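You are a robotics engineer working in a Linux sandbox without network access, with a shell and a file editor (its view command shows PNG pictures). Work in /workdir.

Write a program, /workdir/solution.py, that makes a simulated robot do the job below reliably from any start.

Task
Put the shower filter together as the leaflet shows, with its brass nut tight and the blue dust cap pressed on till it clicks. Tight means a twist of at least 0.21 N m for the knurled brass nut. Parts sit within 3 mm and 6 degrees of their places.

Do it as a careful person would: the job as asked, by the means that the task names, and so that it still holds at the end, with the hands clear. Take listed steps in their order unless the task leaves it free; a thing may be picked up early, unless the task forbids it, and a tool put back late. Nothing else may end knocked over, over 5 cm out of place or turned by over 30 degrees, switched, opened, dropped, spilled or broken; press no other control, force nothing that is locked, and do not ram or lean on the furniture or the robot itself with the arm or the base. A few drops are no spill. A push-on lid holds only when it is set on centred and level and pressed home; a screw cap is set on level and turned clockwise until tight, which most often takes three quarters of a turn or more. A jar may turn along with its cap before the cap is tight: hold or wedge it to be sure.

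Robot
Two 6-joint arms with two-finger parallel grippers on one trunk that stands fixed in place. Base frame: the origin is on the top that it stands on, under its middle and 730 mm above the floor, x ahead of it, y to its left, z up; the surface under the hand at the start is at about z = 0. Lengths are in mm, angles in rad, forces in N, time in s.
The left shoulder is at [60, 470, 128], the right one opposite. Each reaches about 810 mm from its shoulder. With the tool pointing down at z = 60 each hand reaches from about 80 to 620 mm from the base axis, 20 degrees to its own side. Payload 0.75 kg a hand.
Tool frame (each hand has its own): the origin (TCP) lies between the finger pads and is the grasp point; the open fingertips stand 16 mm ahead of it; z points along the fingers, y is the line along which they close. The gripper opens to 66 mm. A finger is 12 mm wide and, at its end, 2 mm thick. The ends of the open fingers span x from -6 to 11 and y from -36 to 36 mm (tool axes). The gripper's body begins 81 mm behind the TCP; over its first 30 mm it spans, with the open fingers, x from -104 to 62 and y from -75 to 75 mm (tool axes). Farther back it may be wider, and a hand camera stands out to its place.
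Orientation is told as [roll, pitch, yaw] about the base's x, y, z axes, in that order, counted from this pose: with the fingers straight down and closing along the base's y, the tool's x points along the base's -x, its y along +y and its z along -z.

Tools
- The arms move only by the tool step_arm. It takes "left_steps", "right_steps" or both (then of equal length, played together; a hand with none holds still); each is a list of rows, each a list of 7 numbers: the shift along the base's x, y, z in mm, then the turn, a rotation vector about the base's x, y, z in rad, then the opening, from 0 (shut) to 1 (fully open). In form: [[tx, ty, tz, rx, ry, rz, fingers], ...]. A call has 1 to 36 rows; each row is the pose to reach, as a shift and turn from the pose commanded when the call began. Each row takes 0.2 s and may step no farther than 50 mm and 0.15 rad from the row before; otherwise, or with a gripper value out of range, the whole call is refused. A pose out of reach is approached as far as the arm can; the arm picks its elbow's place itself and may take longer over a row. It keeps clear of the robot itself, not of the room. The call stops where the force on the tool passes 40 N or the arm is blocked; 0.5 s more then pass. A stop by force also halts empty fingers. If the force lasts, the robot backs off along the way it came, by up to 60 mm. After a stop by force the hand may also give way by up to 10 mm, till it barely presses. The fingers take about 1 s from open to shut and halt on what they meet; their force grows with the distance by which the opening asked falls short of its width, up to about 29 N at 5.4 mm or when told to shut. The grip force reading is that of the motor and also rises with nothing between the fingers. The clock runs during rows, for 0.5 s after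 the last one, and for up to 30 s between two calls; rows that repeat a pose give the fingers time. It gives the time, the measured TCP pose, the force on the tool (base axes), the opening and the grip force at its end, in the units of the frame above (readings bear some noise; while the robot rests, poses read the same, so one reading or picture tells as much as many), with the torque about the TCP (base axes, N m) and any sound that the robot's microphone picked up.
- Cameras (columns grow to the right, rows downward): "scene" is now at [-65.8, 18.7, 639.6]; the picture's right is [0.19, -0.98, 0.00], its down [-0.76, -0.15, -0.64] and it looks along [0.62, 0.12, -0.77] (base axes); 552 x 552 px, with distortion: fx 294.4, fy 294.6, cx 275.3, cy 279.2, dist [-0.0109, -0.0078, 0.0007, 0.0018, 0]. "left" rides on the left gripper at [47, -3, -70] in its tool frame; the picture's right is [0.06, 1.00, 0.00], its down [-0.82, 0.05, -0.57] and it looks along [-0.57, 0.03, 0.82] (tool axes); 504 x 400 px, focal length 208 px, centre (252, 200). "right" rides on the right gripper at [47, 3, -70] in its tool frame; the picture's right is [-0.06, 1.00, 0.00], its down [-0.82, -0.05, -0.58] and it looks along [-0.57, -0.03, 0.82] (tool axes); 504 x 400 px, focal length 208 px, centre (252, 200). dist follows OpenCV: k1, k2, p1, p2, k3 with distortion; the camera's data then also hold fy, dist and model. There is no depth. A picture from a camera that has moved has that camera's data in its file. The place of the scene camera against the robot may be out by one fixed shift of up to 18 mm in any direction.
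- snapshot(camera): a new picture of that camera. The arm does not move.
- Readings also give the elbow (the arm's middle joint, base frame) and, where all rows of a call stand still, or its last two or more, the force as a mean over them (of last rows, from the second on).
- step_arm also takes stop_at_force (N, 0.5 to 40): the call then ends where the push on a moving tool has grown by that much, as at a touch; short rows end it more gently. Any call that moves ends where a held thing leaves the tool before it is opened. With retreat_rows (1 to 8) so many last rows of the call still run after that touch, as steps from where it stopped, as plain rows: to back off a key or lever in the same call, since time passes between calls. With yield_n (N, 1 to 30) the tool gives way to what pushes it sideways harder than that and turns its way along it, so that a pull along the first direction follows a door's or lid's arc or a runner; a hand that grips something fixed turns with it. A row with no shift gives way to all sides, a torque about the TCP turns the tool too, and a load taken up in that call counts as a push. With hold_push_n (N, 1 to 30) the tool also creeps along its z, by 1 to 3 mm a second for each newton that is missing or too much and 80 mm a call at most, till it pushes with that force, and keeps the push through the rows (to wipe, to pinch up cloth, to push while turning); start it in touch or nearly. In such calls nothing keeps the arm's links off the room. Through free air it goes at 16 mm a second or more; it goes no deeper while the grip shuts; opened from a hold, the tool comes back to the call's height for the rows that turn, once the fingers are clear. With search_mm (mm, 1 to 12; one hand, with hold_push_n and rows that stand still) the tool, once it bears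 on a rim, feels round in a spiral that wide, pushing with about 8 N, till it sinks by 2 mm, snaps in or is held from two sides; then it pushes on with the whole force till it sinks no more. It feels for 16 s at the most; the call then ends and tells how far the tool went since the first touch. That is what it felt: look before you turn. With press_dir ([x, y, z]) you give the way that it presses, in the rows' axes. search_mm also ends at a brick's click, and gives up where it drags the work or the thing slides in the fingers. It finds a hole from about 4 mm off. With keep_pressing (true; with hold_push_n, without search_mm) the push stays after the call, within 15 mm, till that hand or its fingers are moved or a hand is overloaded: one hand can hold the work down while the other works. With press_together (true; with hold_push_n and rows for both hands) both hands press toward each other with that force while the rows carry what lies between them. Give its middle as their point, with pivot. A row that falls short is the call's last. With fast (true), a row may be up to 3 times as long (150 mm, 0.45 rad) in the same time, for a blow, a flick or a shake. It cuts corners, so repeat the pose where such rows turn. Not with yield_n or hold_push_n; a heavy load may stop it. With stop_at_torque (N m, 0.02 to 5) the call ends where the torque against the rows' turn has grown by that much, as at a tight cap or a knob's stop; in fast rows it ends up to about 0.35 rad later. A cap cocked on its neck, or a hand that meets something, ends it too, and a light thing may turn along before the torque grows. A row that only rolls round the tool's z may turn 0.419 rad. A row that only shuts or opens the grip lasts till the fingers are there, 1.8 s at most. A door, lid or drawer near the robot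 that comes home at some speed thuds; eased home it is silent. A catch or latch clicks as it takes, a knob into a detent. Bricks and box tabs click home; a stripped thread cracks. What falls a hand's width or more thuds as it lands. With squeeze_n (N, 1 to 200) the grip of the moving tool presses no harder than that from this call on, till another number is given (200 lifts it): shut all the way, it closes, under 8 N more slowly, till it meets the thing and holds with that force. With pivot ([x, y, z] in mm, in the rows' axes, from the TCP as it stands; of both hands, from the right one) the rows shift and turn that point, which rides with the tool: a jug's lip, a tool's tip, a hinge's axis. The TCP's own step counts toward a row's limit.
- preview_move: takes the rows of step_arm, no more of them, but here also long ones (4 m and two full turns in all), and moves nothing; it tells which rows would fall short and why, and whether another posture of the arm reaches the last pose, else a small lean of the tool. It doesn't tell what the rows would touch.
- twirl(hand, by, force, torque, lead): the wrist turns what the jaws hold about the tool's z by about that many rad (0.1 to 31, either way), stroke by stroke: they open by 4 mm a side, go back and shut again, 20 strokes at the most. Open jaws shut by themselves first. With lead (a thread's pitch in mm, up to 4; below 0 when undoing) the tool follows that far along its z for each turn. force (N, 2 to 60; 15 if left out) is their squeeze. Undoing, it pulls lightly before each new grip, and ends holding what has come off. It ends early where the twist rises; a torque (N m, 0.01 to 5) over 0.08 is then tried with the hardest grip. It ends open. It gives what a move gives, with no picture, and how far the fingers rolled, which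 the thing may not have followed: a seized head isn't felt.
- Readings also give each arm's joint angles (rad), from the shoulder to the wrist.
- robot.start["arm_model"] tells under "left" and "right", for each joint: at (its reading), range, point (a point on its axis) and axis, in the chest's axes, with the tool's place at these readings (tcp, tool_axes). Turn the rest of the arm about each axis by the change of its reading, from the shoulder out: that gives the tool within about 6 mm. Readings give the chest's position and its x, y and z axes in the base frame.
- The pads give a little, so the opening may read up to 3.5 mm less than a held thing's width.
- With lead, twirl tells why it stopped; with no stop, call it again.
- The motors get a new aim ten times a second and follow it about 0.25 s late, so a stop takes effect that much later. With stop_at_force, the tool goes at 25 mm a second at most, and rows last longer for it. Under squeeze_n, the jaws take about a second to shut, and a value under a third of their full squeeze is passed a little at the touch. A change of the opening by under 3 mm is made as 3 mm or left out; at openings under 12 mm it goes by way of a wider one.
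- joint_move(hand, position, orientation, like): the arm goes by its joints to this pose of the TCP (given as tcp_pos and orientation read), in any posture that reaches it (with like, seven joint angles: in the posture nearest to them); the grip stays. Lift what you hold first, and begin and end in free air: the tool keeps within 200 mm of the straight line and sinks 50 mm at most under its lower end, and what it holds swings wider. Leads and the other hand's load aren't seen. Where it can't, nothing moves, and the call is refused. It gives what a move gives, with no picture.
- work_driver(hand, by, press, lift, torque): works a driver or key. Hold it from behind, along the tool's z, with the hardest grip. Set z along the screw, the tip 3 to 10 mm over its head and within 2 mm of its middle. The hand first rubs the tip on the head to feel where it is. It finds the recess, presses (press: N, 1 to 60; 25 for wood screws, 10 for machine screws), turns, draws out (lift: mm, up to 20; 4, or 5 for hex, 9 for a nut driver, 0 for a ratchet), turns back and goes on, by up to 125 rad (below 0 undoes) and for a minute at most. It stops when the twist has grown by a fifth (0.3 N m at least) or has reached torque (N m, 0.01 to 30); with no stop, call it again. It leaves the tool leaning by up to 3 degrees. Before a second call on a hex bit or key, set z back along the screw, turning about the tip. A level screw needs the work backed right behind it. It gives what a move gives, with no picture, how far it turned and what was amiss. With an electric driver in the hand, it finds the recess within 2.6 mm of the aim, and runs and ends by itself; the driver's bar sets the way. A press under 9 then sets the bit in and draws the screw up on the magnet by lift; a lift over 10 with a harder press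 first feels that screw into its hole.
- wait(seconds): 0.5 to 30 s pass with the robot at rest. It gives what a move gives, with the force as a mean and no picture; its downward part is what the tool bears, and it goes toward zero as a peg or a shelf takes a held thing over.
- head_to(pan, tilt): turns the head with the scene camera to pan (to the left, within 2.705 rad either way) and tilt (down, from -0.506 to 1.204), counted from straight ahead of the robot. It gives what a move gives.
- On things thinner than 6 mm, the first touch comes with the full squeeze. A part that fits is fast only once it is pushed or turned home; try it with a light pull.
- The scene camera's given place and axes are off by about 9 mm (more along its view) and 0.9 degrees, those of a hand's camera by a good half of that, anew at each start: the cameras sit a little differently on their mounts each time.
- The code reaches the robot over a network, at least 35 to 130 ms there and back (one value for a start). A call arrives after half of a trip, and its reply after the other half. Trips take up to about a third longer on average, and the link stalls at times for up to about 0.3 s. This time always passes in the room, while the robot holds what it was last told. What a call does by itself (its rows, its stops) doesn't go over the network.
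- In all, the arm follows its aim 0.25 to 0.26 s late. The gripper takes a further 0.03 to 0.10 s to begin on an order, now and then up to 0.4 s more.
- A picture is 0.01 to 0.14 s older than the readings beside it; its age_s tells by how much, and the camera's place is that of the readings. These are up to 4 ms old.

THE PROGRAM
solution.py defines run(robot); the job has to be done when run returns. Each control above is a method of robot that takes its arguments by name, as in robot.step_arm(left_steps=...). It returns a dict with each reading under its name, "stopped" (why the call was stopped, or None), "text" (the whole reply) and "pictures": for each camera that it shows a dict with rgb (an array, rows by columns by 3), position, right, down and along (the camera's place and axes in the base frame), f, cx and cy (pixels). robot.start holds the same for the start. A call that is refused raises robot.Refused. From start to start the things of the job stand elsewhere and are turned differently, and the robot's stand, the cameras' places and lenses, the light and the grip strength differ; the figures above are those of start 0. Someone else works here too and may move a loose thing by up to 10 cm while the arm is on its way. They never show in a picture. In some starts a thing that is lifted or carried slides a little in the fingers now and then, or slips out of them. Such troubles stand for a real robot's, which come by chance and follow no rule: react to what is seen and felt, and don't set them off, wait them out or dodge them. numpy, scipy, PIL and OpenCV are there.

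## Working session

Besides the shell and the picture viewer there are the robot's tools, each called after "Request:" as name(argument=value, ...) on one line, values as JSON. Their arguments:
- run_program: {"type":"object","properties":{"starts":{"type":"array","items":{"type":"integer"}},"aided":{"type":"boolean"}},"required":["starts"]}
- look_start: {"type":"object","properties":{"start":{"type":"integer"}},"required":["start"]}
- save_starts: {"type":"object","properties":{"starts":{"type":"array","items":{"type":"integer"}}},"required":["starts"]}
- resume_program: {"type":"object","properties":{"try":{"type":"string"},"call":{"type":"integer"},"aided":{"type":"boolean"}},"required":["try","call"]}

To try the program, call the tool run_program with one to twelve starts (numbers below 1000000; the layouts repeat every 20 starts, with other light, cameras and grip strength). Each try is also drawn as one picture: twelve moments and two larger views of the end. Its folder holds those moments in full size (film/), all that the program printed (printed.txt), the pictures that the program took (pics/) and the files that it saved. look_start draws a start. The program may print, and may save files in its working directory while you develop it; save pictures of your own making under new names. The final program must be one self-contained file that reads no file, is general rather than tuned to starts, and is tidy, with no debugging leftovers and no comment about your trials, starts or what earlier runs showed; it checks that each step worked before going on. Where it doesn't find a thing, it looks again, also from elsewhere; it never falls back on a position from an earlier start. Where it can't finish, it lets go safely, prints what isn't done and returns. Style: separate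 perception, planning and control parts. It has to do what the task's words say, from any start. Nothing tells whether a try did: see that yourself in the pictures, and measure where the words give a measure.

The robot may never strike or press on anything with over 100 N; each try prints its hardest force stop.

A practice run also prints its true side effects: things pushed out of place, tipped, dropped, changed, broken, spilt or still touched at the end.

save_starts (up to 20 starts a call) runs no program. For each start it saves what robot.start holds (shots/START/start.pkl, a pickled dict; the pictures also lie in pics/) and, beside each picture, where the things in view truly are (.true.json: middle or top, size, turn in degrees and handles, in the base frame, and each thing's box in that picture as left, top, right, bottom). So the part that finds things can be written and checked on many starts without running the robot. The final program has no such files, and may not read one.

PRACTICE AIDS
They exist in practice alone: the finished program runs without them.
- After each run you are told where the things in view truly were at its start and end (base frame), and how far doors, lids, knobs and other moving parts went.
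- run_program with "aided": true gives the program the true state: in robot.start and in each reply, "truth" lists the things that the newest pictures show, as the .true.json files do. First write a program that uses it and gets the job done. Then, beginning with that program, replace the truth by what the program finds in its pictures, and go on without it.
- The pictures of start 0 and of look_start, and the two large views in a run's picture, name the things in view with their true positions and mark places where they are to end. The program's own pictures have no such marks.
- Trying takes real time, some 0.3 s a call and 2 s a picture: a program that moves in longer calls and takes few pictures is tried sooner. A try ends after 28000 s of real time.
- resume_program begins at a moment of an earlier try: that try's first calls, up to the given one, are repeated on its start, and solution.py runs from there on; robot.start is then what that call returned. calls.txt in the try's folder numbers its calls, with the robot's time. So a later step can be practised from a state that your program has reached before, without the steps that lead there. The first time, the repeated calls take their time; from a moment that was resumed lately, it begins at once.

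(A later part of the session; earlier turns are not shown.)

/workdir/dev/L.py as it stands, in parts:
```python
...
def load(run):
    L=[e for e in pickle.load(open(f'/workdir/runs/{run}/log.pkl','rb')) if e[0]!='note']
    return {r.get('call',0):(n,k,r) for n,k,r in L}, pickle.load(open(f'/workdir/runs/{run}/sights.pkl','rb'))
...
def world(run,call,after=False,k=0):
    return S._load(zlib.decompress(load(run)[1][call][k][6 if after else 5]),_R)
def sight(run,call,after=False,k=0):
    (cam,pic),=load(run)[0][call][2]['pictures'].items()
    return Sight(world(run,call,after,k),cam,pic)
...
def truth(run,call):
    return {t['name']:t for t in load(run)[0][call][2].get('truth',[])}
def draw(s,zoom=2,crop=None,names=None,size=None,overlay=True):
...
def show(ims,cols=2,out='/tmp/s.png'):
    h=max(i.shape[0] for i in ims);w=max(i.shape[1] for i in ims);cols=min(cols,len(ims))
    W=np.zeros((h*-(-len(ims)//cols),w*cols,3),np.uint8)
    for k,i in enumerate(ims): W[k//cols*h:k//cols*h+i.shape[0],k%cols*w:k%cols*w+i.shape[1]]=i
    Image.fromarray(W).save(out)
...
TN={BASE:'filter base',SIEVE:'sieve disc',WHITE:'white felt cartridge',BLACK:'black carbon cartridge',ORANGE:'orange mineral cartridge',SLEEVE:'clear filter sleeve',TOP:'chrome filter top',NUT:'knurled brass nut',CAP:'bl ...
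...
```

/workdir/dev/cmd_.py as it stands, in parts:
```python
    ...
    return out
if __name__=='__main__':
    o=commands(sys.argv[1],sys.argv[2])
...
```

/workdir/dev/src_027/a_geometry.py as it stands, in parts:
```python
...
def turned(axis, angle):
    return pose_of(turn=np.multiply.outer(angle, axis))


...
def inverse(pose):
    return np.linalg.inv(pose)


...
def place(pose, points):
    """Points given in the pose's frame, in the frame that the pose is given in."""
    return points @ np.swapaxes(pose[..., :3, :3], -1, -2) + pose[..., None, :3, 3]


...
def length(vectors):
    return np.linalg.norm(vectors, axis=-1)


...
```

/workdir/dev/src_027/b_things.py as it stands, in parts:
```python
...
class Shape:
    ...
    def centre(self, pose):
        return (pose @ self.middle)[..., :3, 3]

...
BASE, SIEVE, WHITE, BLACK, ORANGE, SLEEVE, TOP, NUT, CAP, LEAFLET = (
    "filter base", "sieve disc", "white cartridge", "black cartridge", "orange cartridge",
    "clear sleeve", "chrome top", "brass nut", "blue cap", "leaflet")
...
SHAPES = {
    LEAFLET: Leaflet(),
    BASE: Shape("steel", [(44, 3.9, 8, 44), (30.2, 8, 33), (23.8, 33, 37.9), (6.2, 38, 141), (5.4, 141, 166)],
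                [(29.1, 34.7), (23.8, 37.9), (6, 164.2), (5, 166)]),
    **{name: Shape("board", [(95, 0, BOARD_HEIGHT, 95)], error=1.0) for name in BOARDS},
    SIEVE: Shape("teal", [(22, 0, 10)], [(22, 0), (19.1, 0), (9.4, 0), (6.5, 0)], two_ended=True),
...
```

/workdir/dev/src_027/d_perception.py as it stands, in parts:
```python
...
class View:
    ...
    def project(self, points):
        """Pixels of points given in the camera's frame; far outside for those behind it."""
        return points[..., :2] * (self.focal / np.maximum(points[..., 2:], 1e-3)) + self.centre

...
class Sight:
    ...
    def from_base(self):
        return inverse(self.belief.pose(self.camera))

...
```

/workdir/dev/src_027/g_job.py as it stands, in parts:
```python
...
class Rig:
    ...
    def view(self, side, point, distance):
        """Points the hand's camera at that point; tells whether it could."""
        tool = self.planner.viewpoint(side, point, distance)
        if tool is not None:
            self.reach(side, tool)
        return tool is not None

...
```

```bash
cd /workdir; cat src/f_control.py src/h_main.py; cat dev/L.py dev/st.py dev/devrun.py dev/droprun.py; cat build.sh
```

```text
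# ----------------------------------------------------------------------------------------
# Control
# ----------------------------------------------------------------------------------------

GRIP_FORCE = 20


class Lag:
    """Learns by how much a command has to lead an arm's joints: a linear Kalman filter.

    The unknowns, six of each: the error in the pose that the robot is thought to aim at, and
    each joint's constant sag, its sag under gravity, and the half width of its friction.
    """

    MEAN = np.r_[np.zeros(6), np.array([0, 5, -5, 0, 0, 0, 0, -15, 10, 0, -10, 0, 3, 17, 8, 3, 3, 3]) * 1e-3]
    SIGMA = np.r_[3, 3, 7, 0, 0, 0, np.array([3, 12, 12, 6, 8, 4, 0, 20, 15, 10, 10, 0, 1.5, 5, 4, 1.5, 2, 2]) * 1e-3]
    DRIFT = np.r_[1, 1, 1, 0, 0, 0, np.array([1, 4, 4, 1.5, 3, 2]) * 1e-3]      # of aim and sag, in a long move
    WANDER = np.r_[0.1, 0.1, 0.1, 0, 0, 0, np.full(6, 3e-4)]                    # and in any move

    def __init__(self):
        self.mean, self.covariance = self.MEAN.copy(), np.diag(self.SIGMA ** 2)

    @staticmethod
    def effects(joints, way):
        tool, motions = joint_motions(joints)
        at_tool, at_hand = (adjoint(pose_of(-point)) @ motions for point in place(tool, np.outer([0, -110], Z)))
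        return np.hstack([np.linalg.inv(at_tool), np.eye(6), np.diag(-at_hand[2] / 400), np.diag(way)])

    def lead(self, joints, way=np.zeros(6)):
        return self.effects(joints, way) @ self.mean

    def learn(self, joints, way, miss, travel):
        """Takes in how far moving joints fell short and resting ones crept; returns the correction of the aim."""
        creep = np.clip(1.5 * miss, -0.004, 0.004) * (way == 0) * (abs(miss) > 8e-4)
        self.covariance[:12, :12] += np.diag(self.DRIFT ** 2 * min(travel, 1) + self.WANDER ** 2)
        self.covariance[6:12, 6:12] += np.diag(creep ** 2)
        telling = (way != 0) | (creep != 0)
        miss = np.where(way == 0, creep + miss - np.clip(miss, -0.008, 0.008), miss)[telling]
        effects = self.effects(joints, way)[telling]
        spread = effects @ self.covariance @ effects.T + 0.002 ** 2 * np.eye(len(effects))
        spread *= max(1, miss @ np.linalg.solve(spread, miss) / 60)
        gain = self.covariance @ effects.T @ np.linalg.inv(spread)
        self.mean += gain @ miss
        self.covariance -= gain @ effects @ self.covariance
        error, self.mean[:6] = self.mean[:6].copy(), 0
        return error


class Arm:
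    """Moves one arm by joint angles, making up for its sag and for its joints' friction."""

    JITTER = np.array([1.5, 4, 5, 1.5, 1.5, 1.5]) * 1e-3
    MAX_ROWS = 36

    def __init__(self, robot, world, side):
        self.robot, self.world, self.side = robot, world, side
        self.opening, self.reading, self.lag, self.sounds = 1.0, robot.start, Lag(), ""
        self.aim = shifted(TOOL_DOWN, np.add(robot.start[side + "_tcp_pos"], 4 * Z))

    @property
    def joints(self):
        return self.world.joints(self.side)

    @property
    def tool(self):
        return self.world.tool(self.side)

    def send(self, rows, aim, **options):
        """Runs rows of shifts and turns; raises Trouble if they are cut short or the load is lost."""
        world, side, load = self.world, self.side, self.world.held[self.side]
        steps = [[*map(float, row), self.opening] for row in rows]
        try:
            self.reading = reading = self.robot.step_arm(**{side + "_steps": steps}, **options)
        except self.robot.Refused as refusal:
            raise Trouble(f"the {side} arm refused to move ({refusal})") from refusal
        world.note(reading)
        self.sounds += str(reading.get("heard", ""))
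        self.aim = aim
        stop = reading["stopped"] or "out of reach" * ("out of reach" in reading["text"])
        if stop:
            self.rebase()
        if load and not SHAPES[load].fills(world.gaps[side]):
            world.release(side)
            raise Trouble(f"the {load} slipped out of the {side} hand")
        if stop:
            raise Stopped(f"the {side} arm was stopped ({stop})")

    def rebase(self):
        """The robot has changed its aim by itself: it now lies near the measured pose."""
        self.aim = self.world.shoulders[self.side] @ link_poses(self.joints)[-1]
        self.lag.covariance[:6, :6] += np.diag([5, 5, 9, 0.02, 0.02, 0.02]) ** 2

    def play(self, commands, **options):
        """Commands these joint angles in turn, with rows in between where a step is too long."""
        aims, goals = [], self.world.shoulders[self.side] @ link_poses(np.array(commands))[-1]
        for start, end in itertools.pairwise([self.aim, *goals]):
            motion = motion_between(start, end)
            count = int(max(length(motion[:3]) / 45, length(motion[3:]) / 0.148)) + 1
            aims += list(start @ moved(np.outer(np.arange(1, count + 1) / count, motion)))
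        for first in range(0, len(aims), self.MAX_ROWS):
            batch = aims[first:first + self.MAX_ROWS]
            rows = [[*(aim - self.aim)[:3, 3], *turn_of(aim @ inverse(self.aim))] for aim in batch]
            self.send(rows, batch[-1], **options)

    def follow(self, path, learn=True, **options):
        """Runs through the joint angles, leading each joint by its friction, and ends at ease."""
        start, way, ways = self.joints, np.zeros(6), []
        for step in np.diff([start, *path], axis=0):
            way = np.where(abs(step) > 3e-4, np.sign(step), way)
            ways.append(way)
        stations = [(start, 0.8 * ways[0]), *zip(path, ways), (path[-1], way), (path[-1], 0 * way)]
        self.play([joints + self.lag.lead(joints, way) for joints, way in stations], **options)
        if learn:
            error = self.lag.learn(path[-1], way, path[-1] - self.joints, abs(path[-1] - start).max())
            self.aim = pose_of(self.aim[:3, 3] - error[:3], turn_of(pose_of(turn=-error[3:]) @ self.aim))

    def travel(self, waypoints):
        """Goes through the waypoints, straight in joint angles, easing in and out of each leg."""
        path = []
        for start, end in itertools.pairwise([self.joints, *waypoints]):
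            tools = link_poses(np.linspace(start, end, 9))[-1]
            steps = np.array([motion_between(*pair) for pair in itertools.pairwise(tools)])
            count = int(8 * max(length(steps[:, :3]).max() / 26, length(steps[:, 3:]).max() / 0.1)) + 3
            pace = np.minimum(np.minimum(np.arange(count) + 1, count - np.arange(count)), 2)
            path += list(start + np.outer(np.cumsum(pace) / pace.sum(), end - start))
        self.follow(np.array(path))

    def line(self, tool, step=8.0, learn=True):
        """Goes straight to the pose, by that many mm a row."""
        start = self.tool
        motion = motion_between(start, tool)
        count = int(max(length(motion[:3]) / step, length(motion[3:]) / 0.08)) + 1
        path = self.world.joints_at(self.side, start @ moved(np.outer(np.arange(1, count + 1) / count, motion)))
        if not (joint_room(path) > -0.2).all():
            raise Trouble(f"the {self.side} arm can't reach its goal")
        self.follow(path, learn)

    def dip(self, depth):
        """Lowers the tool by the shoulder alone, so that no other joint's friction sways it."""
        count = int(abs(depth) / 3) + 1
        self.follow(np.linspace(self.joints, dipped(self.joints, depth), count + 1)[1:], learn=False)

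    def roll(self, angle, **options):
        """Turns the last joint to that angle."""
        count = int(abs(angle - self.joints[5]) / 0.14) + 1
        self.follow(np.linspace(self.joints, [*self.joints[:5], angle], count + 1)[1:], learn=False, **options)

    def wring(self, angle, torque):
        """Rolls to that angle, but only until the twist has grown by torque; tells whether it did."""
        try:
            self.roll(angle, stop_at_torque=torque)
        except Stopped:
            if "torque" not in str(self.reading["stopped"]):
                raise
            return True
        return False

    def settle(self, goal, frame=np.eye(4), tolerance=(0.4, 0.4, 1.0, 0.015, 0.015, 0.04)):
        """Brings a frame that rides on the tool to the goal, with as few joints as will do."""
        weights = 1 / np.array(tolerance)
        subsets = np.array(list(itertools.product([0, 1], repeat=6))[1:])
        for attempt in range(7):
            error = motion_between(goal, self.tool @ frame) * weights
            if error @ error < (1.5 if attempt < 3 else 3):
                break
            flange, motions = joint_motions(self.joints + self.world.belief.values[self.side, "joints"])
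            effects = weights[:, None] * (adjoint(inverse(flange @ frame)) @ motions) * subsets[:, None]
            pulls = error @ effects
            steps = -np.linalg.solve(effects.swapaxes(1, 2) @ effects + np.eye(6) / 0.05 ** 2, pulls[..., None])[..., 0]
            cost = (pulls * steps).sum(1) + ((effects * self.JITTER) ** 2).sum((1, 2))
            step = steps[cost.argmin()]
            self.follow([self.joints + step * min(1, 0.06 / abs(step).max())])

    def grip(self, gap, force=GRIP_FORCE):
        """Opens or shuts the fingers."""
        self.opening = gap / FULL_GAP
        self.send(np.zeros((2, 6)), self.aim, squeeze_n=force)

    def press(self, force, keep=False):
        """Pushes down on what the fingertips touch; with keep, until the arm next moves.

        The shoulder gives most, so a push along its arc is one that doesn't shove sideways.
        """
        before, after = (link_poses(dipped(self.joints, depth))[-1][:3, 3] for depth in (0, 1))
        self.send(np.zeros((12, 6)), self.aim, hold_push_n=force, press_dir=unit(after - before).tolist(),
                  keep_pressing=keep)
        self.rebase()

    @property
    def twist(self):
        """The torque, in N m, against a clockwise turn of the tool that points down."""
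        return self.reading[self.side + "_torque"][2]


def run(robot):
    job = Job(robot)
    try:
        job.run()
    except MISHAPS as trouble:
        print(f"Gave up: {trouble}. Not done: {'; '.join(title for title, _ in job.steps)}.")
    try:
        job.persist(job.stand_clear)
    except MISHAPS as trouble:
        print(f"The hands are not clear: {trouble}.")
# library: from L import *
import sys,pickle,zlib,numpy as np,cv2,functools
sys.path.insert(0,'/workdir'); import solution as S
from solution import *
from PIL import Image
np.set_printoptions(precision=2,suppress=True,linewidth=200)
@functools.lru_cache(3)
def load(run):
    L=[e for e in pickle.load(open(f'/workdir/runs/{run}/log.pkl','rb')) if e[0]!='note']
    return {r.get('call',0):(n,k,r) for n,k,r in L}, pickle.load(open(f'/workdir/runs/{run}/sights.pkl','rb'))
class _R: start={}
def world(run,call,after=False,k=0):
    return S._load(zlib.decompress(load(run)[1][call][k][6 if after else 5]),_R)
def sight(run,call,after=False,k=0):
    (cam,pic),=load(run)[0][call][2]['pictures'].items()
    return Sight(world(run,call,after,k),cam,pic)
def redo(run,call,k=0):
    s=sight(run,call,k=k); _,name,a,kw,r,*_=load(run)[1][call][k]
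    return s,getattr(s,name)(*a,**kw),r
def truth(run,call):
    return {t['name']:t for t in load(run)[0][call][2].get('truth',[])}
def draw(s,zoom=2,crop=None,names=None,size=None,overlay=True):
    v=s.view; im=cv2.resize(v.rgb,None,fx=zoom,fy=zoom,interpolation=cv2.INTER_CUBIC)
    for n in (names or s.world.located) if overlay else ():
        pose=s.from_base()@s.world.pose(n)
        if (pose@SHAPES[n].middle)[2,3]<20: continue
        pts,_=s.matcher(n).outline(pose)
        for p in v.project(place(pose,pts)) if len(pts) else ():
            cv2.circle(im,tuple(int(x) for x in np.rint((p+.5)*zoom-.5)),1 if zoom>2 else 0,(255,0,0) if n!=BASE else (0,255,0),-1)
    if crop is not None:
        c=v.project(place(s.from_base(),np.array(crop[0],float))[0]); h=crop[1]
        im=cv2.getRectSubPix(im,(int(2*h*zoom),)*2,tuple(float(x) for x in c*zoom))
    if s.camera!='scene': im=im[::-1,::-1]
    return np.ascontiguousarray(im)
def show(ims,cols=2,out='/tmp/s.png'):
    h=max(i.shape[0] for i in ims);w=max(i.shape[1] for i in ims);cols=min(cols,len(ims))
    W=np.zeros((h*-(-len(ims)//cols),w*cols,3),np.uint8)
    for k,i in enumerate(ims): W[k//cols*h:k//cols*h+i.shape[0],k%cols*w:k%cols*w+i.shape[1]]=i
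    Image.fromarray(W).save(out)
def steps(r,k0,k1,name=None):
    C,Sg=load(r);w=None
    for k in range(k0,k1):
        n,kw,rep=C[k]
        if n=='step_arm':
            s='left' if 'left_steps' in kw else 'right'
            if w: w.note(rep)
            print(k,s[0],len(kw[s+'_steps']),w.from_post(name).round(1) if w and name else rep[s+'_tcp_pos'],(np.delete(rep[s+'_joint angles'],2)*1e3).astype(int),np.rint(rep[s+'_force']).astype(int),rep['stopped'] or '')
        elif k in Sg:
            a=world(r,k);w=world(r,k,1)
            print(k,'look',kw['camera'][0],*([a.from_post(name).round(1),w.from_post(name).round(1),name in (Sg[k][0][4] or ()) if not isinstance(Sg[k][0][4],(bool,np.bool_)) else Sg[k][0][4]] if name else []),'B' if isinstance(Sg[k][0][4],set) and BASE in Sg[k][0][4] else '-')
TN={BASE:'filter base',SIEVE:'sieve disc',WHITE:'white felt cartridge',BLACK:'black carbon cartridge',ORANGE:'orange mineral cartridge',SLEEVE:'clear filter sleeve',TOP:'chrome filter top',NUT:'knurled brass nut',CAP:'blue dust cap'}
def true_rel(run,call,name):
    T=truth(run,call)
    if TN[BASE] not in T or TN[name] not in T: return None
    b=T[TN[BASE]]; axis=np.array(b['centre'])-3*heading(np.radians(b['yaw'])); axis[2]-=83
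    return np.array(T[TN[name]]['centre'])-axis, b['tilt'], T[TN[name]]['tilt']
def est_rel(w,name):
    return w.centre(name)-place(w.pose(BASE),np.array([0,0,w.centre(name)[2]-w.pose(BASE)[2,3]]))[0]*[1,1,0]-w.pose(BASE)[2,3]*Z
from L import *
import time
from L import _R
def job(run,label):
    calls,data=pickle.load(open(f'/workdir/runs/{run}/states.pkl','rb'))[label]
    return S._load(data,_R)
class Replay:
    class Refused(Exception): pass
    def __init__(s,run,call): s.C=load(run)[0]; s.calls=call; s.start=s.C[0][2]
    def __getattr__(s,n):
        if n.startswith('_'): raise AttributeError(n)
        def f(**k):
            s.calls+=1
            if s.calls not in s.C or s.C[s.calls][0]!=n: raise SystemExit(f'diverged at {s.calls}')
            return s.C[s.calls][2]
        return f
def replay(run,label):
    calls,data=pickle.load(open(f'/workdir/runs/{run}/states.pkl','rb'))[label]
    r=Replay(run,calls); return S._load(data,r),r

np.set_printoptions(precision=1, suppress=True, linewidth=200)
import functools as _ft, traceback as _tb, time as _tm
_LINES=[];_T=[];_M=[]
def _say(robot,*a):
    _LINES.append(f"[{robot.calls}] "+' '.join(str(x) for x in a))
def _instrument(robot):
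    init=Trouble.__init__
    def tinit(self,*a):
        init(self,*a); _say(robot,'TROUBLE',*a); _T.append(f'{robot.calls}:'+(str(a[0])[4:64] if a[0] not in _M else '"')); _M[:]=a
    Trouble.__init__=tinit
    def logged(name):
        f=getattr(Sight,name)
        def g(self,*a,**k):
            if getattr(self,'_in',0): return f(self,*a,**k)
            before=_zl.compress(_dump(self.world),1); self._in=1
            try: r=f(self,*a,**k)
            finally: self._in=0
            robot.sights.setdefault(robot.calls,[]).append((self.camera,name,a,k,r,before,_zl.compress(_dump(self.world),1)))
            return r
        setattr(Sight,name,g)
    for name in ('review','find','find_on_post'): logged(name)
    def wrap(cls,name,after=None,keep=False):
        f=getattr(cls,name)
        def g(self,*a,**k):
            if keep: robot.keep(f"{name}_{'_'.join(str(x).split()[-1 if x in (NUT,CAP,TOP,SLEEVE) else 0] for x in a if isinstance(x,str))}_{robot.calls}",self)
            _say(robot,'>',name,*[x for x in a if isinstance(x,(str,float))])
            r=f(self,*a,**k)
            if after: _say(robot,'  ',name,*after(self,r,*a))
            return r
        g.__name__=name; g.__qualname__=f.__qualname__
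        setattr(cls,name,g)
    D=np.array([1,1,1,57.3,57.3,57.3])
    wrap(Job,'mount',keep=True); wrap(Job,'tighten',keep=True); wrap(Job,'press_cap',keep=True)
    wrap(Job,'fetch',lambda j,r,n:(r,j.world.gaps[r],'lean',round(np.degrees(np.arccos(-j.world.grip(n)[2,2]))),'grip',j.world.grip(n)[:3,3]))
    wrap(Job,'thread',keep=True); wrap(Job,'set_down'); wrap(Job,'align',lambda j,r,n,e,f,h,g:(len(e),g[:2],motion_between(j.world.on_post(f,h),j.world.pose(n))*D)); wrap(Job,'enter',lambda j,r,n,*a:(j.world.from_post(n),)); wrap(Job,'hold_base'); wrap(Rig,'study',lambda j,r,*a:(r,))
    wrap(Job,'seated',lambda j,r,n,s:(n,r,j.world.from_post(n)-SEATS[n]*Z))
    wrap(Job,'pull_nut',lambda j,r,s:(r,))
    wrap(Job,'grip_nut',lambda j,r,s,a:(a,round(r,1),j.world.gaps[s],j.arms[s].reading[s+'_grasp_force']))
    wrap(Planner,'release_height',lambda p,r,n,*a:(round(r-SEATS[n]),))
    roll=Arm.roll
    def rl(self,*a,**k):
        try: roll(self,*a,**k)
        finally:
            if not self.opening: _LINES[-1]+=f' {self.twist:.2f}'+'!'*bool(self.reading['stopped'])
    Arm.roll=rl
    loosen=World.loosen
    def lo(self,name,sigma):
        if sigma is SHOVED or sigma is SLID: _say(robot,'   slack',name)
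        loosen(self,name,sigma)
    World.loosen=lo
    press=Arm.press
    def pr(self,force,keep=False):
        press(self,force,keep); _say(robot,'   press',force,self.reading[self.side+'_force'],self.sounds)
    Arm.press=pr
_run=run
def _go(robot,body):
    _instrument(robot); t=_tm.process_time()
    try: body()
    except Exception:
        _LINES.append(_tb.format_exc()); print(_tb.format_exc()[-600:])
    finally:
        last=[r for n,k,r in robot.log if r and 'time' in r][-1]
        print(*_T,'cpu',round(_tm.process_time()-t))
        open('trace.txt','w').write('\n'.join(_LINES)); robot.save()
def run(robot):
    robot=_Rec(robot)
    _go(robot,lambda:_run(robot))

np.set_printoptions(precision=1, suppress=True, linewidth=200)
import functools as _ft, traceback as _tb, time as _tm
_LINES=[];_T=[];_M=[]
def _say(robot,*a):
    _LINES.append(f"[{robot.calls}] "+' '.join(str(x) for x in a))
def _instrument(robot):
    init=Trouble.__init__
    def tinit(self,*a):
        init(self,*a); _say(robot,'TROUBLE',*a); _T.append(f'{robot.calls}:'+(str(a[0])[4:64] if a[0] not in _M else '"')); _M[:]=a
    Trouble.__init__=tinit
    def logged(name):
        f=getattr(Sight,name)
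        def g(self,*a,**k):
            if getattr(self,'_in',0): return f(self,*a,**k)
            before=_zl.compress(_dump(self.world),1); self._in=1
            try: r=f(self,*a,**k)
            finally: self._in=0
            robot.sights.setdefault(robot.calls,[]).append((self.camera,name,a,k,r,before,_zl.compress(_dump(self.world),1)))
            return r
        setattr(Sight,name,g)
    for name in ('review','find','find_on_post'): logged(name)
    def wrap(cls,name,after=None,keep=False):
        f=getattr(cls,name)
        def g(self,*a,**k):
            if keep: robot.keep(f"{name}_{'_'.join(str(x).split()[-1 if x in (NUT,CAP,TOP,SLEEVE) else 0] for x in a if isinstance(x,str))}_{robot.calls}",self)
            _say(robot,'>',name,*[x for x in a if isinstance(x,(str,float))])
            r=f(self,*a,**k)
            if after: _say(robot,'  ',name,*after(self,r,*a))
            return r
        g.__name__=name; g.__qualname__=f.__qualname__
        setattr(cls,name,g)
    D=np.array([1,1,1,57.3,57.3,57.3])
    wrap(Job,'mount',keep=True); wrap(Job,'tighten',keep=True); wrap(Job,'press_cap',keep=True)
    wrap(Job,'fetch',lambda j,r,n:(r,j.world.gaps[r],'lean',round(np.degrees(np.arccos(-j.world.grip(n)[2,2]))),'grip',j.world.grip(n)[:3,3]))
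    wrap(Job,'thread',keep=True); wrap(Job,'set_down'); wrap(Job,'align',lambda j,r,n,e,f,h,g:(len(e),g[:2],motion_between(j.world.on_post(f,h),j.world.pose(n))*D)); wrap(Job,'enter',lambda j,r,n,*a:(j.world.from_post(n),)); wrap(Job,'hold_base'); wrap(Rig,'study',lambda j,r,*a:(r,))
    wrap(Job,'seated',lambda j,r,n,s:(n,r,j.world.from_post(n)-SEATS[n]*Z))
    wrap(Job,'pull_nut',lambda j,r,s:(r,))
    wrap(Job,'grip_nut',lambda j,r,s,a:(a,round(r,1),j.world.gaps[s],j.arms[s].reading[s+'_grasp_force']))
    wrap(Planner,'release_height',lambda p,r,n,*a:(round(r-SEATS[n]),))
    roll=Arm.roll
    def rl(self,*a,**k):
        try: roll(self,*a,**k)
        finally:
            if not self.opening: _LINES[-1]+=f' {self.twist:.2f}'+'!'*bool(self.reading['stopped'])
    Arm.roll=rl
    loosen=World.loosen
    def lo(self,name,sigma):
        if sigma is SHOVED or sigma is SLID: _say(robot,'   slack',name)
        loosen(self,name,sigma)
    World.loosen=lo
    press=Arm.press
    def pr(self,force,keep=False):
        press(self,force,keep); _say(robot,'   press',force,self.reading[self.side+'_force'],self.sounds)
    Arm.press=pr
_run=run
def _go(robot,body):
    _instrument(robot); t=_tm.process_time()
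    try: body()
    except Exception:
        _LINES.append(_tb.format_exc()); print(_tb.format_exc()[-600:])
    finally:
        last=[r for n,k,r in robot.log if r and 'time' in r][-1]
        print(*_T,'cpu',round(_tm.process_time()-t))
        open('trace.txt','w').write('\n'.join(_LINES)); robot.save()
def run(robot):
    robot=_Rec(robot)
    _go(robot,lambda:_run(robot))

# practice only: lets parts go on purpose in mid-carry
_DROP_P=0.5
_inst0=_instrument
def _instrument(robot):
    _inst0(robot)
    rng=np.random.default_rng(int(abs(sum(robot.start['left_tcp_pos']))*10+robot.start['pictures']['scene']['f']*100)); done=set(); travel=Arm.travel
    def tr(self,waypoints):
        name=self.world.held[self.side]
        if name and name not in done:
            done.add(name)
            if rng.random()<_DROP_P:
                follow=self.follow
                def part(path):
                    del self.follow
                    n=int(rng.uniform(.15,.95)*len(path))+1
                    self.play([q+self.lag.lead(q) for q in path[:n]])
                    _say(robot,'DROP',name,self.world.centre(name))
                    self.opening=min(1,(self.world.gaps[self.side]+9)/66)
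                    self.robot.step_arm(**{self.side+'_steps':[[0,0,0,0,0,0,self.opening]]*2})
                    self.opening=0.0
                    self.send(np.zeros((3,6)),self.aim)
                self.follow=part
        return travel(self,waypoints)
    Arm.travel=tr
#!/bin/sh
cd /workdir; cat src/[a-h]_*.py dev/rec.py ${1:-dev/devrun.py} > solution.py; python3 -c "import solution"
```

```bash
cd /workdir; ls runs | tail -15; grep -n "nut\|DROP" runs/027_start37/trace.txt | cut -c1-200 | head -80
```

```text
025_start35
025_start39
026_start39
027_start20
027_start21
027_start22
027_start23
027_start24
027_start25
027_start27
027_start30
027_start32
027_start36
027_start37
027_start38
15:[18] > study brass nut right
48:[118] DROP black cartridge [323.4 162.  159.3]
68:[178] DROP orange cartridge [362.4  70.4 212. ]
129:[357] > mount brass nut
130:[357] > fetch brass nut
131:[373] TROUBLE the brass nut slipped out of the left hand
132:[375] > mount brass nut
133:[375] > fetch brass nut
134:[379] > study brass nut right
137:[393] > thread brass nut left
138:[394] DROP brass nut [334.4 -50.3 129. ]
139:[396] TROUBLE the brass nut slipped out of the left hand
140:[397] > mount brass nut
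141:[397] > fetch brass nut
142:[401] > study brass nut right
145:[412] > thread brass nut right
146:[418] > enter brass nut 166.0
147:[418] > align brass nut 166.0
149:[430]    slack brass nut
150:[433] > align brass nut 166.0
152:[466] > align brass nut 166.0
153:[466] TROUBLE the brass nut has slid in the fingers
154:[467] > mount brass nut
155:[467] > thread brass nut right
156:[472] > enter brass nut 166.0
157:[472] > align brass nut 166.0
160:[502] > release_height brass nut right
162:[505] > seated brass nut
163:[507]    seated brass nut True [-0.1  0.2 -9.9]
167:[519] > grip_nut left 0.7
168:[530]    grip_nut 0.7 0.1 28.6 32.7 -0.04 0.05 0.09 0.11 0.04 0.06 0.06 0.10 0.03
170:[541] > pull_nut left
171:[541] > grip_nut left 2.5
172:[542] TROUBLE the brass nut doesn't show where it should be
177:[554] > grip_nut left 0.7
178:[562]    grip_nut 0.7 0.1 27.7 33.3 0.03 0.03 0.03 0.08 0.04 0.07 0.00 0.04 0.01 0.01 -0.03 0.00
179:[575] > pull_nut left
180:[575] > grip_nut left 2.5
181:[576] TROUBLE the brass nut doesn't show where it should be
185:[591] > grip_nut left 0.7
186:[592] TROUBLE the brass nut doesn't show where it should be
190:[604] > grip_nut left 0.7
191:[605] TROUBLE the brass nut doesn't show where it should be
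195:[618] > grip_nut left 0.7
196:[619] TROUBLE the brass nut doesn't show where it should be
200:[632] > grip_nut left 0.7
201:[633] TROUBLE the brass nut doesn't show where it should be
205:[646] > grip_nut left 0.7
206:[647] TROUBLE the brass nut doesn't show where it should be
210:[659] > grip_nut left 0.7
211:[660] TROUBLE the brass nut doesn't show where it should be
```

```bash
cd /workdir/dev; sed -n 143,168p ../runs/027_start37/trace.txt | cut -c1-220; cat > /tmp/a.py <<'E'
from L import *
r='027_start37'
C,Sg=load(r)
for k in range(350,560):
    if k in C and 'truth' in C[k][2]:
        T=truth(r,k)
        if TN[NUT] in T:
            t=T[TN[NUT]]
            print(k,C[k][0][:4],np.round(t['centre'],1),t.get('tilt'),t.get('yaw'),end=' | ')
print()
print(t)
E
OMP_NUM_THREADS=1 PYTHONPATH=. python3 /tmp/a.py
```

```text
[403]    study True
[412]    fetch right 29.2 lean 46 grip [ 9.9 -0.1 13.6]
[412] > thread brass nut right
[418] > enter brass nut 166.0
[418] > align brass nut 166.0
[427]    align 2 [0. 0.] [ 0.9 -0.6  9.7  0.5 -2.4 -0.5]
[430]    slack brass nut
[433] > align brass nut 166.0
[460]    align 2 [0. 0.] [0.7 0.1 6.3 0.1 6.6 0.2]
[466] > align brass nut 166.0
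[466] TROUBLE the brass nut has slid in the fingers
[467] > mount brass nut
[467] > thread brass nut right
[472] > enter brass nut 166.0
[472] > align brass nut 166.0
[499]    align 2 [0. 0.] [ 0.5 -0.4  9.9  0.2 -2.1  1.3]
[502]    enter [  0.2   0.7 158.9]
[502] > release_height brass nut right
[502]    release_height 0
[505] > seated brass nut
[507]    seated brass nut True [-0.1  0.2 -9.9]
[507] > tighten
[507] > hold_base right
[517]    press 18 [3.9, 3.2, 20.4] 
[519] > grip_nut left 0.7
[530]    grip_nut 0.7 0.1 28.6 32.7 -0.04 0.05 0.09 0.11 0.04 0.06 0.06 0.10 0.03Traceback (most recent call last):
  File "/tmp/a.py", line 1, in <module>
    from L import *
  File "/workdir/dev/L.py", line 2, in <module>
    import sys,pickle,zlib,numpy as np,cv2,functools
ModuleNotFoundError: No module named 'cv2'
```

```bash
cd /workdir/dev; cat > /tmp/b.py <<'E'
import json,glob,collections
for s in range(20):
    out={}
    for f in glob.glob(f'/workdir/shots/{s}/pics/*.true.json'):
        d=json.load(open(f))
        for t in (d if isinstance(d,list) else d.get('things',d.get('truth',[]))):
            out[t['name']]=t.get('tilt')
    print(s,{k.split()[-1][:5]+k[0]:v for k,v in out.items() if v and v>3 and 'leaf' not in k})
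E
python3 /tmp/b.py; cat > /tmp/c.py <<'E'
from L import *
import glob,os
for p in sorted(glob.glob('/workdir/runs/02[357]_*')):
    r=os.path.basename(p)
    try: C=pickle.load(open(p+'/log.pkl','rb'))
    except Exception as e: continue
    last={}
    for e in C:
        if e[0]=='note': continue
        for t in e[2].get('truth',[]) if e[2] else []: last[t['name']]=t
    print(r,{n.split()[-1][:5]+n[0]:(round(t['tilt']),round(t['centre'][2])) for n,t in last.items() if t.get('tilt',0)>20 and 'leaf' not in n})
E
OMP_NUM_THREADS=1 PYTHONPATH=. python3 /tmp/c.py
```

```text
0 {'sleevc': 10}
1 {'topc': 13}
2 {'sleevc': 90}
3 {'cartro': 19, 'sleevc': 10, 'topc': 12}
4 {'discs': 15, 'sleevc': 9}
5 {'discs': 16, 'cartro': 18, 'sleevc': 9, 'topc': 13}
6 {'cartrb': 17, 'cartro': 14}
7 {'cartrw': 19, 'cartro': 22}
8 {'cartrb': 14, 'cartro': 12, 'sleevc': 9}
9 {'cartrw': 16, 'sleevc': 9}
10 {'cartrw': 12, 'topc': 15}
11 {'cartrw': 14, 'cartro': 13, 'sleevc': 11}
12 {'cartrw': 20, 'cartro': 20, 'sleevc': 11}
13 {'discs': 21, 'cartrw': 17}
14 {}
15 {'cartrw': 22, 'cartro': 21}
16 {'sleevc': 10, 'topc': 17}
17 {'cartrw': 12, 'sleevc': 9, 'nutk': 29}
18 {'sleevc': 11, 'capb': 180}
19 {'topc': 15}Traceback (most recent call last):
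  File "/tmp/c.py", line 1, in <module>
    from L import *
  File "/workdir/dev/L.py", line 2, in <module>
    import sys,pickle,zlib,numpy as np,cv2,functools
ModuleNotFoundError: No module named 'cv2'
```

```bash
cd /workdir/dev; cat > /workdir/dev/py <<'E'
#!/bin/sh
cd /workdir/dev; OMP_NUM_THREADS=1 PYTHONPATH=$PYTHONPATH:/workdir/dev exec python3 "$@"
E
chmod +x py; ./py /tmp/a.py; ./py /tmp/c.py
```

```text
350 snap [ 260. -161.   12.] 29 108.0 | 351 step [ 260. -161.   12.] 29 108.0 | 352 snap [ 260. -161.   12.] 29 108.0 | 353 snap [ 260. -161.   12.] 29 108.0 | 354 step [ 260. -161.   12.] 29 108.0 | 355 step [ 260. -161.   12.] 29 108.0 | 356 step [ 260. -161.   12.] 29 108.0 | 357 snap [ 260. -161.   12.] 29 108.0 | 358 step [ 260. -161.   12.] 29 108.0 | 359 step [ 260. -161.   12.] 29 108.0 | 360 step [ 260. -161.   12.] 29 108.0 | 361 snap [ 260. -161.   12.] 29 108.0 | 362 step [ 260. -161.   12.] 29 108.0 | 363 snap [ 260. -161.   12.] 29 108.0 | 364 step [ 260. -161.   12.] 29 108.0 | 365 step [ 260. -162.   12.] 27 108.0 | 366 step [ 260. -162.   12.] 27 108.0 | 367 step [ 260. -162.   12.] 27 108.0 | 368 step [ 260. -162.   12.] 27 108.0 | 369 step [ 260. -162.   12.] 26 108.0 | 370 step [ 260. -162.   12.] 26 108.0 | 371 step [ 260. -162.   12.] 26 108.0 | 372 step [ 252. -162.   12.] 24 115.0 | 373 step [ 251. -158.   10.] 19 113.0 | 374 step [ 251. -158.   10.] 19 113.0 | 375 step [ 251. -158.   10.] 19 113.0 | 376 step [ 251. -158.   10.] 19 113.0 | 377 step [ 251. -158.   10.] 19 113.0 | 378 head [ 251. -158.   10.] 19 113.0 | 379 snap [ 251. -158.   10.] 19 113.0 | 380 step [ 251. -158.   10.] 19 113.0 | 381 snap [ 251. -158.   10.] 19 113.0 | 382 step [ 251. -158.   10.] 19 113.0 | 383 step [ 251. -158.   10.] 19 113.0 | 384 step [ 251. -158.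   10.] 19 113.0 | 385 step [ 251. -158.   10.] 19 113.0 | 386 snap [ 251. -158.   10.] 19 113.0 | 387 step [ 251. -158.   10.] 19 113.0 | 388 step [ 251. -158.   10.] 19 113.0 | 389 snap [ 251. -158.   10.] 19 113.0 | 390 step [ 251. -158.   10.] 19 113.0 | 391 step [ 251. -158.   11.] 19 114.0 | 392 step [ 251. -158.   47.] 18 119.0 | 393 snap [ 251. -158.   47.] 18 119.0 | 394 step [338. -51. 129.] 6 143.0 | 395 step [337. -59.  14.] 90 -158.0 | 396 step [337. -59.  14.] 90 -158.0 | 397 step [337. -59.  14.] 90 -158.0 | 398 step [337. -59.  14.] 90 -158.0 | 399 step [337. -59.  14.] 90 -158.0 | 400 head [337. -59.  14.] 90 -158.0 | 401 snap [337. -59.  14.] 90 -158.0 | 402 step [337. -59.  14.] 90 -158.0 | 403 snap [337. -59.  14.] 90 -158.0 | 404 step [337. -59.  14.] 90 -158.0 | 405 step [337. -59.  14.] 90 -158.0 | 406 snap [337. -59.  14.] 90 -158.0 | 407 step [337. -59.  14.] 90 -158.0 | 408 snap [337. -59.  14.] 90 -158.0 | 409 step [337. -59.  14.] 90 -158.0 | 410 step [336. -59.  15.] 90 -159.0 | 411 step [336. -60.  56.] 90 -157.0 | 412 snap [336. -60.  56.] 90 -157.0 | 413 step [368.   7. 182.] 153 90.0 | 414 step [378.  51. 189.] 178 58.0 | 415 step [378.  51. 189.] 178 58.0 | 416 step [378.  51. 190.] 178 58.0 | 417 snap [378.  51. 190.] 178 58.0 | 418 snap [378.  51. 190.] 178 58.0 | 419 step [380.  49. 181.] 177 58.0 | 420 step [380.  53. 184.] 178 58.0 | 421 step [379.  51. 180.] 177 58.0 | 422 step [379.  51. 181.] 177 58.0 | 423 step [379.  51. 181.] 177 58.0 | 424 step [379.  51. 181.] 177 58.0 | 425 step [378.  52. 181.] 177 58.0 | 426 snap [378.  52. 181.] 177 58.0 | 427 snap [378.  51. 181.] 177 58.0 | 428 step [379.  53. 164.] 176 58.0 | 429 snap [379.  53. 164.] 176 58.0 | 430 snap [379.  53. 164.] 176 58.0 | 431 step [379.  52. 182.] 178 58.0 |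 432 snap [379.  52. 182.] 178 58.0 | 433 snap [379.  51. 182.] 178 58.0 | 434 step [378.  49. 179.] 177 59.0 | 435 step [379.  50. 180.] 177 59.0 | 436 step [378.  50. 180.] 177 59.0 | 437 step [378.  50. 180.] 177 59.0 | 438 step [378.  50. 180.] 177 59.0 | 439 step [379.  49. 180.] 177 59.0 | 440 step [378.  49. 180.] 177 59.0 | 441 snap [378.  49. 180.] 177 59.0 | 442 snap [378.  49. 180.] 177 59.0 | 443 step [379.  49. 181.] 177 59.0 | 444 step [379.  49. 178.] 177 59.0 | 445 step [379.  49. 178.] 177 59.0 | 446 step [378.  49. 179.] 177 59.0 | 447 step [379.  49. 179.] 177 59.0 | 448 step [378.  50. 179.] 177 59.0 | 449 step [379.  49. 179.] 177 59.0 | 450 snap [379.  49. 179.] 177 59.0 | 451 snap [379.  49. 179.] 177 59.0 | 452 step [378.  50. 179.] 177 59.0 | 453 step [379.  49. 179.] 177 59.0 | 454 step [379.  49. 179.] 177 59.0 | 455 step [379.  49. 179.] 177 59.0 | 456 step [378.  49. 180.] 177 59.0 | 457 step [378.  49. 180.] 177 59.0 | 458 step [378.  49. 180.] 178 59.0 | 459 snap [378.  49. 180.] 178 59.0 | 460 snap [378.  49. 180.] 178 59.0 | 461 step [379.  50. 172.] 177 59.0 | 462 snap [379.  50. 172.] 177 59.0 | 463 snap [379.  50. 172.] 177 59.0 | 464 step [378.  50. 176.] 177 59.0 | 465 snap [378.  50. 176.] 177 59.0 | 466 snap [378.  50. 176.] 177 59.0 | 467 step [378.  50. 190.] 177 59.0 | 468 step [378.  49. 190.] 177 59.0 | 469 step [377.  51. 192.] 170 74.0 | 470 step [378.  51. 193.] 170 73.0 | 471 snap [378.  51. 193.] 170 73.0 | 472 snap [378.  51. 193.] 170 73.0 | 473 step [379.  51. 183.] 169 74.0 | 474 step [380.  51. 183.] 169 74.0 | 475 step [380.  51. 183.] 169 74.0 | 476 step [379.  50. 183.] 169 74.0 | 477 step [379.  50. 183.] 169 74.0 | 478 step [379.  50. 183.] 169 74.0 | 479 step [380.  51. 183.] 169 74.0 | 480 snap [380.  51. 183.]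 169 74.0 | 481 snap [380.  51. 183.] 169 74.0 | 482 step [380.  51. 183.] 169 74.0 | 483 step [379.  51. 183.] 169 74.0 | 484 step [379.  51. 183.] 169 74.0 | 485 step [379.  51. 183.] 169 74.0 | 486 step [379.  51. 183.] 169 74.0 | 487 step [379.  51. 183.] 169 74.0 | 488 step [379.  51. 183.] 169 74.0 | 489 snap [379.  51. 183.] 169 74.0 | 490 snap [379.  51. 183.] 169 74.0 | 491 step [379.  51. 183.] 169 74.0 | 492 step [380.  52. 184.] 169 74.0 | 493 step [380.  50. 183.] 168 74.0 | 494 step [378.  51. 184.] 169 74.0 | 495 step [378.  51. 184.] 169 75.0 | 496 step [379.  51. 184.] 169 74.0 | 497 step [379.  51. 183.] 168 74.0 | 498 snap [379.  51. 183.] 168 74.0 | 499 snap [379.  51. 183.] 168 74.0 | 500 step [379.  53. 165.] 168 75.0 | 501 snap [379.  53. 165.] 168 75.0 | 502 snap [379.  53. 165.] 168 75.0 | 503 step [379.  52. 161.] 173 74.0 | 504 step [379.  52. 148.] 180 71.0 | 505 step [379.  52. 148.] 180 71.0 | 506 step [379.  52. 148.] 180 71.0 | 507 snap [379.  52. 148.] 180 71.0 | 508 step [379.  52. 148.] 180 71.0 | 509 step [379.  52. 148.] 180 71.0 | 510 step [379.  52. 148.] 180 71.0 | 511 step [379.  52. 148.] 180 71.0 | 512 snap [379.  52. 148.] 180 71.0 | 513 step [379.  52. 148.] 180 71.0 | 514 step [379.  52. 148.] 180 71.0 | 515 step [379.  52. 148.] 180 71.0 | 516 step [379.  52. 148.] 180 71.0 | 517 step [379.  52. 148.] 180 71.0 | 518 step [379.  52. 148.] 180 71.0 | 519 step [379.  52. 148.] 180 71.0 | 520 snap [379.  52. 148.] 180 71.0 | 521 step [379.  52. 148.] 180 71.0 | 522 snap [379.  52. 148.] 180 71.0 | 523 step [379.  52. 148.] 180 71.0 | 524 step [379.  52. 148.] 180 71.0 | 525 step [379.  52. 148.] 180 71.0 | 526 step [379.  52. 148.] 180 71.0 | 527 step [379.  52. 148.] 180 71.0 | 528 step [379.  52. 148.] 180 71.0 | 529 step [379.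  52. 148.] 180 71.0 | 530 step [379.  52. 148.] 180 71.0 | 531 step [380.  52. 148.] 180 63.0 | 532 step [379.  51. 148.] 180 52.0 | 533 step [380.  51. 148.] 180 39.0 | 534 step [380.  51. 148.] 180 26.0 | 535 step [381.  51. 148.] 180 11.0 | 536 step [381.  51. 148.] 180 -3.0 | 537 step [382.  51. 148.] 179 -18.0 | 538 step [383.  52. 149.] 177 -32.0 | 539 step [383.  52. 150.] 174 -47.0 | 540 step [383.  51. 150.] 173 -58.0 | 541 step [384.  52. 148.] 180 -59.0 | 542 snap [384.  52. 148.] 180 -59.0 | 543 step [384.  52. 148.] 180 -59.0 | 544 step [384.  52. 148.] 180 -59.0 | 545 step [384.  52. 148.] 180 -59.0 | 546 step [384.  52. 148.] 180 -59.0 | 547 step [384.  52. 148.] 180 -59.0 | 548 snap [384.  52. 148.] 180 -59.0 | 549 step [384.  52. 148.] 180 -59.0 | 550 step [384.  52. 148.] 180 -59.0 | 551 step [384.  52. 148.] 180 -59.0 | 552 step [384.  52. 148.] 180 -59.0 | 553 step [384.  52. 148.] 180 -59.0 | 554 step [384.  52. 148.] 180 -59.0 | 555 snap [384.  52. 148.] 180 -59.0 | 556 step [384.  52. 148.] 180 -59.0 | 557 snap [384.  52. 148.] 180 -59.0 | 558 step [384.  52. 148.] 180 -59.0 | 559 step [384.  52. 148.] 180 -59.0 | 
{'name': 'knurled brass nut', 'centre': [384.0, 52.0, 148.0], 'size': [30.0, 29.0, 12.0], 'yaw': -59.0, 'tilt': 180, 'foot_top_z': [142.0, 154.0]}
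023_start1 {}
023_start10 {}
023_start11 {}
023_start12 {}
023_start16 {}
023_start17 {}
023_start18 {}
023_start2 {'sleevc': (180, 81)}
023_start3 {}
023_start4 {}
023_start5 {}
023_start7 {}
025_start20 {}
025_start26 {}
025_start28 {}
025_start29 {}
025_start30 {'sleevc': (90, 28)}
025_start31 {}
025_start33 {}
025_start34 {'sleevc': (90, 36)}
025_start35 {}
025_start39 {}
027_start20 {'discs': (90, 31)}
027_start21 {'cartrb': (180, 85), 'cartro': (180, 109), 'capb': (89, -720)}
027_start22 {'sleevc': (90, 27)}
027_start23 {}
027_start24 {}
027_start25 {'cartrb': (90, 21)}
027_start27 {'cartrw': (180, 61)}
027_start30 {'capb': (90, 10)}
027_start32 {}
027_start36 {'cartrw': (180, 61)}
027_start37 {'nutk': (34, 13)}
027_start38 {}
```

```bash
cd /workdir/dev; cat > /tmp/a.py <<'E'
from L import *
r='027_start37'
ims=[]
for k in (361,386,389,406,408,412,417,426,507,520,522,542):
    C,Sg=load(r)
    if k not in Sg: continue
    s=sight(r,k,after=True)
    T=truth(r,k)[TN[NUT]]
    c=s.world.centre(NUT)
    im=draw(s,zoom=5,crop=(c,30),overlay=False)
    cv2.putText(im,f"{k} {s.camera[0]} {T['tilt']}",(4,16),0,0.5,(255,255,0),1)
    ims.append(im)
show(ims,4)
E
./py /tmp/a.py
```

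```text
(no output)
```

View /tmp/s.png

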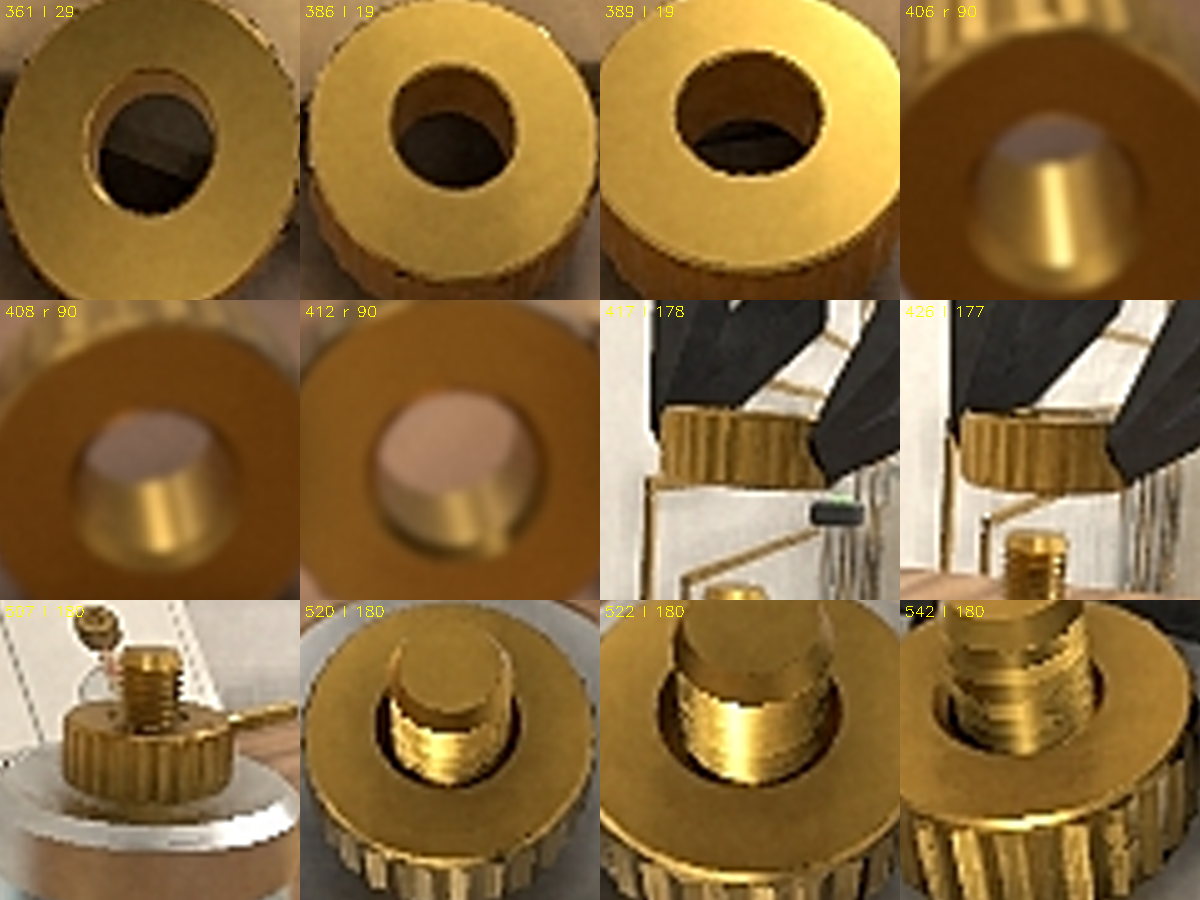

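```bash
cd /workdir/dev; cat > /tmp/a.py <<'E'
from L import *
def face(s,R=17,n=170):
    pose=s.from_base()@s.world.pose(NUT)
    eye=inverse(pose)[:3,3]
    z=SHAPES[NUT].height*(eye[2]>6)
    g=np.linspace(-R,R,n); X_,Y_=np.meshgrid(g,g)
    a=np.arctan2(eye[1],eye[0])-np.pi/2
    pts=np.stack([X_,Y_,0*X_+z],-1).reshape(-1,3)
    px=s.view.project(place(pose@turned(Z,a),pts)).reshape(n,n,2).astype(np.float32)
    im=cv2.remap(s.view.rgb,px,None,cv2.INTER_CUBIC)
    d=length(eye-z*Z); ang=np.degrees(np.arccos(abs(eye[2]-z)/d))
    return im,d,ang
ims=[]
def add(r,k):
    s=sight(r,k,after=True)
    im,d,ang=face(s)
    T=truth(r,k).get(TN[NUT],{})
    for rr in (6,8): 
        for t in np.arange(8)*np.pi/4: cv2.circle(im,(int(85+rr*5*np.cos(t)),int(85+rr*5*np.sin(t))),0,(0,0,255),-1)
    cv2.putText(im,f"{k} t{T.get('tilt')} d{d:.0f} a{ang:.0f}",(2,12),0,0.4,(255,255,255),1)
    ims.append(im)
if __name__=='__main__':
  for k in (19,361,363,381,386,389,393,403,406,408,412,418,427,520,522,542): 
    if k in load('027_start37')[1]: add('027_start37',k)
  for r in ('027_start27','027_start36'):
    C,Sg=load(r); n=0
    for k in Sg:
        if isinstance(Sg[k][0][4],set) and NUT in Sg[k][0][4] and Sg[k][0][0]!='scene':
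            w=world(r,k,1)
            if length(w.centre(NUT)-w.pose(Sg[k][0][0])[:3,3])<200 and n<13: add(r,k); n+=1
  show(ims,7)
E
cp /tmp/a.py face.py; ./py /tmp/a.py
```

```text
(no output)
```

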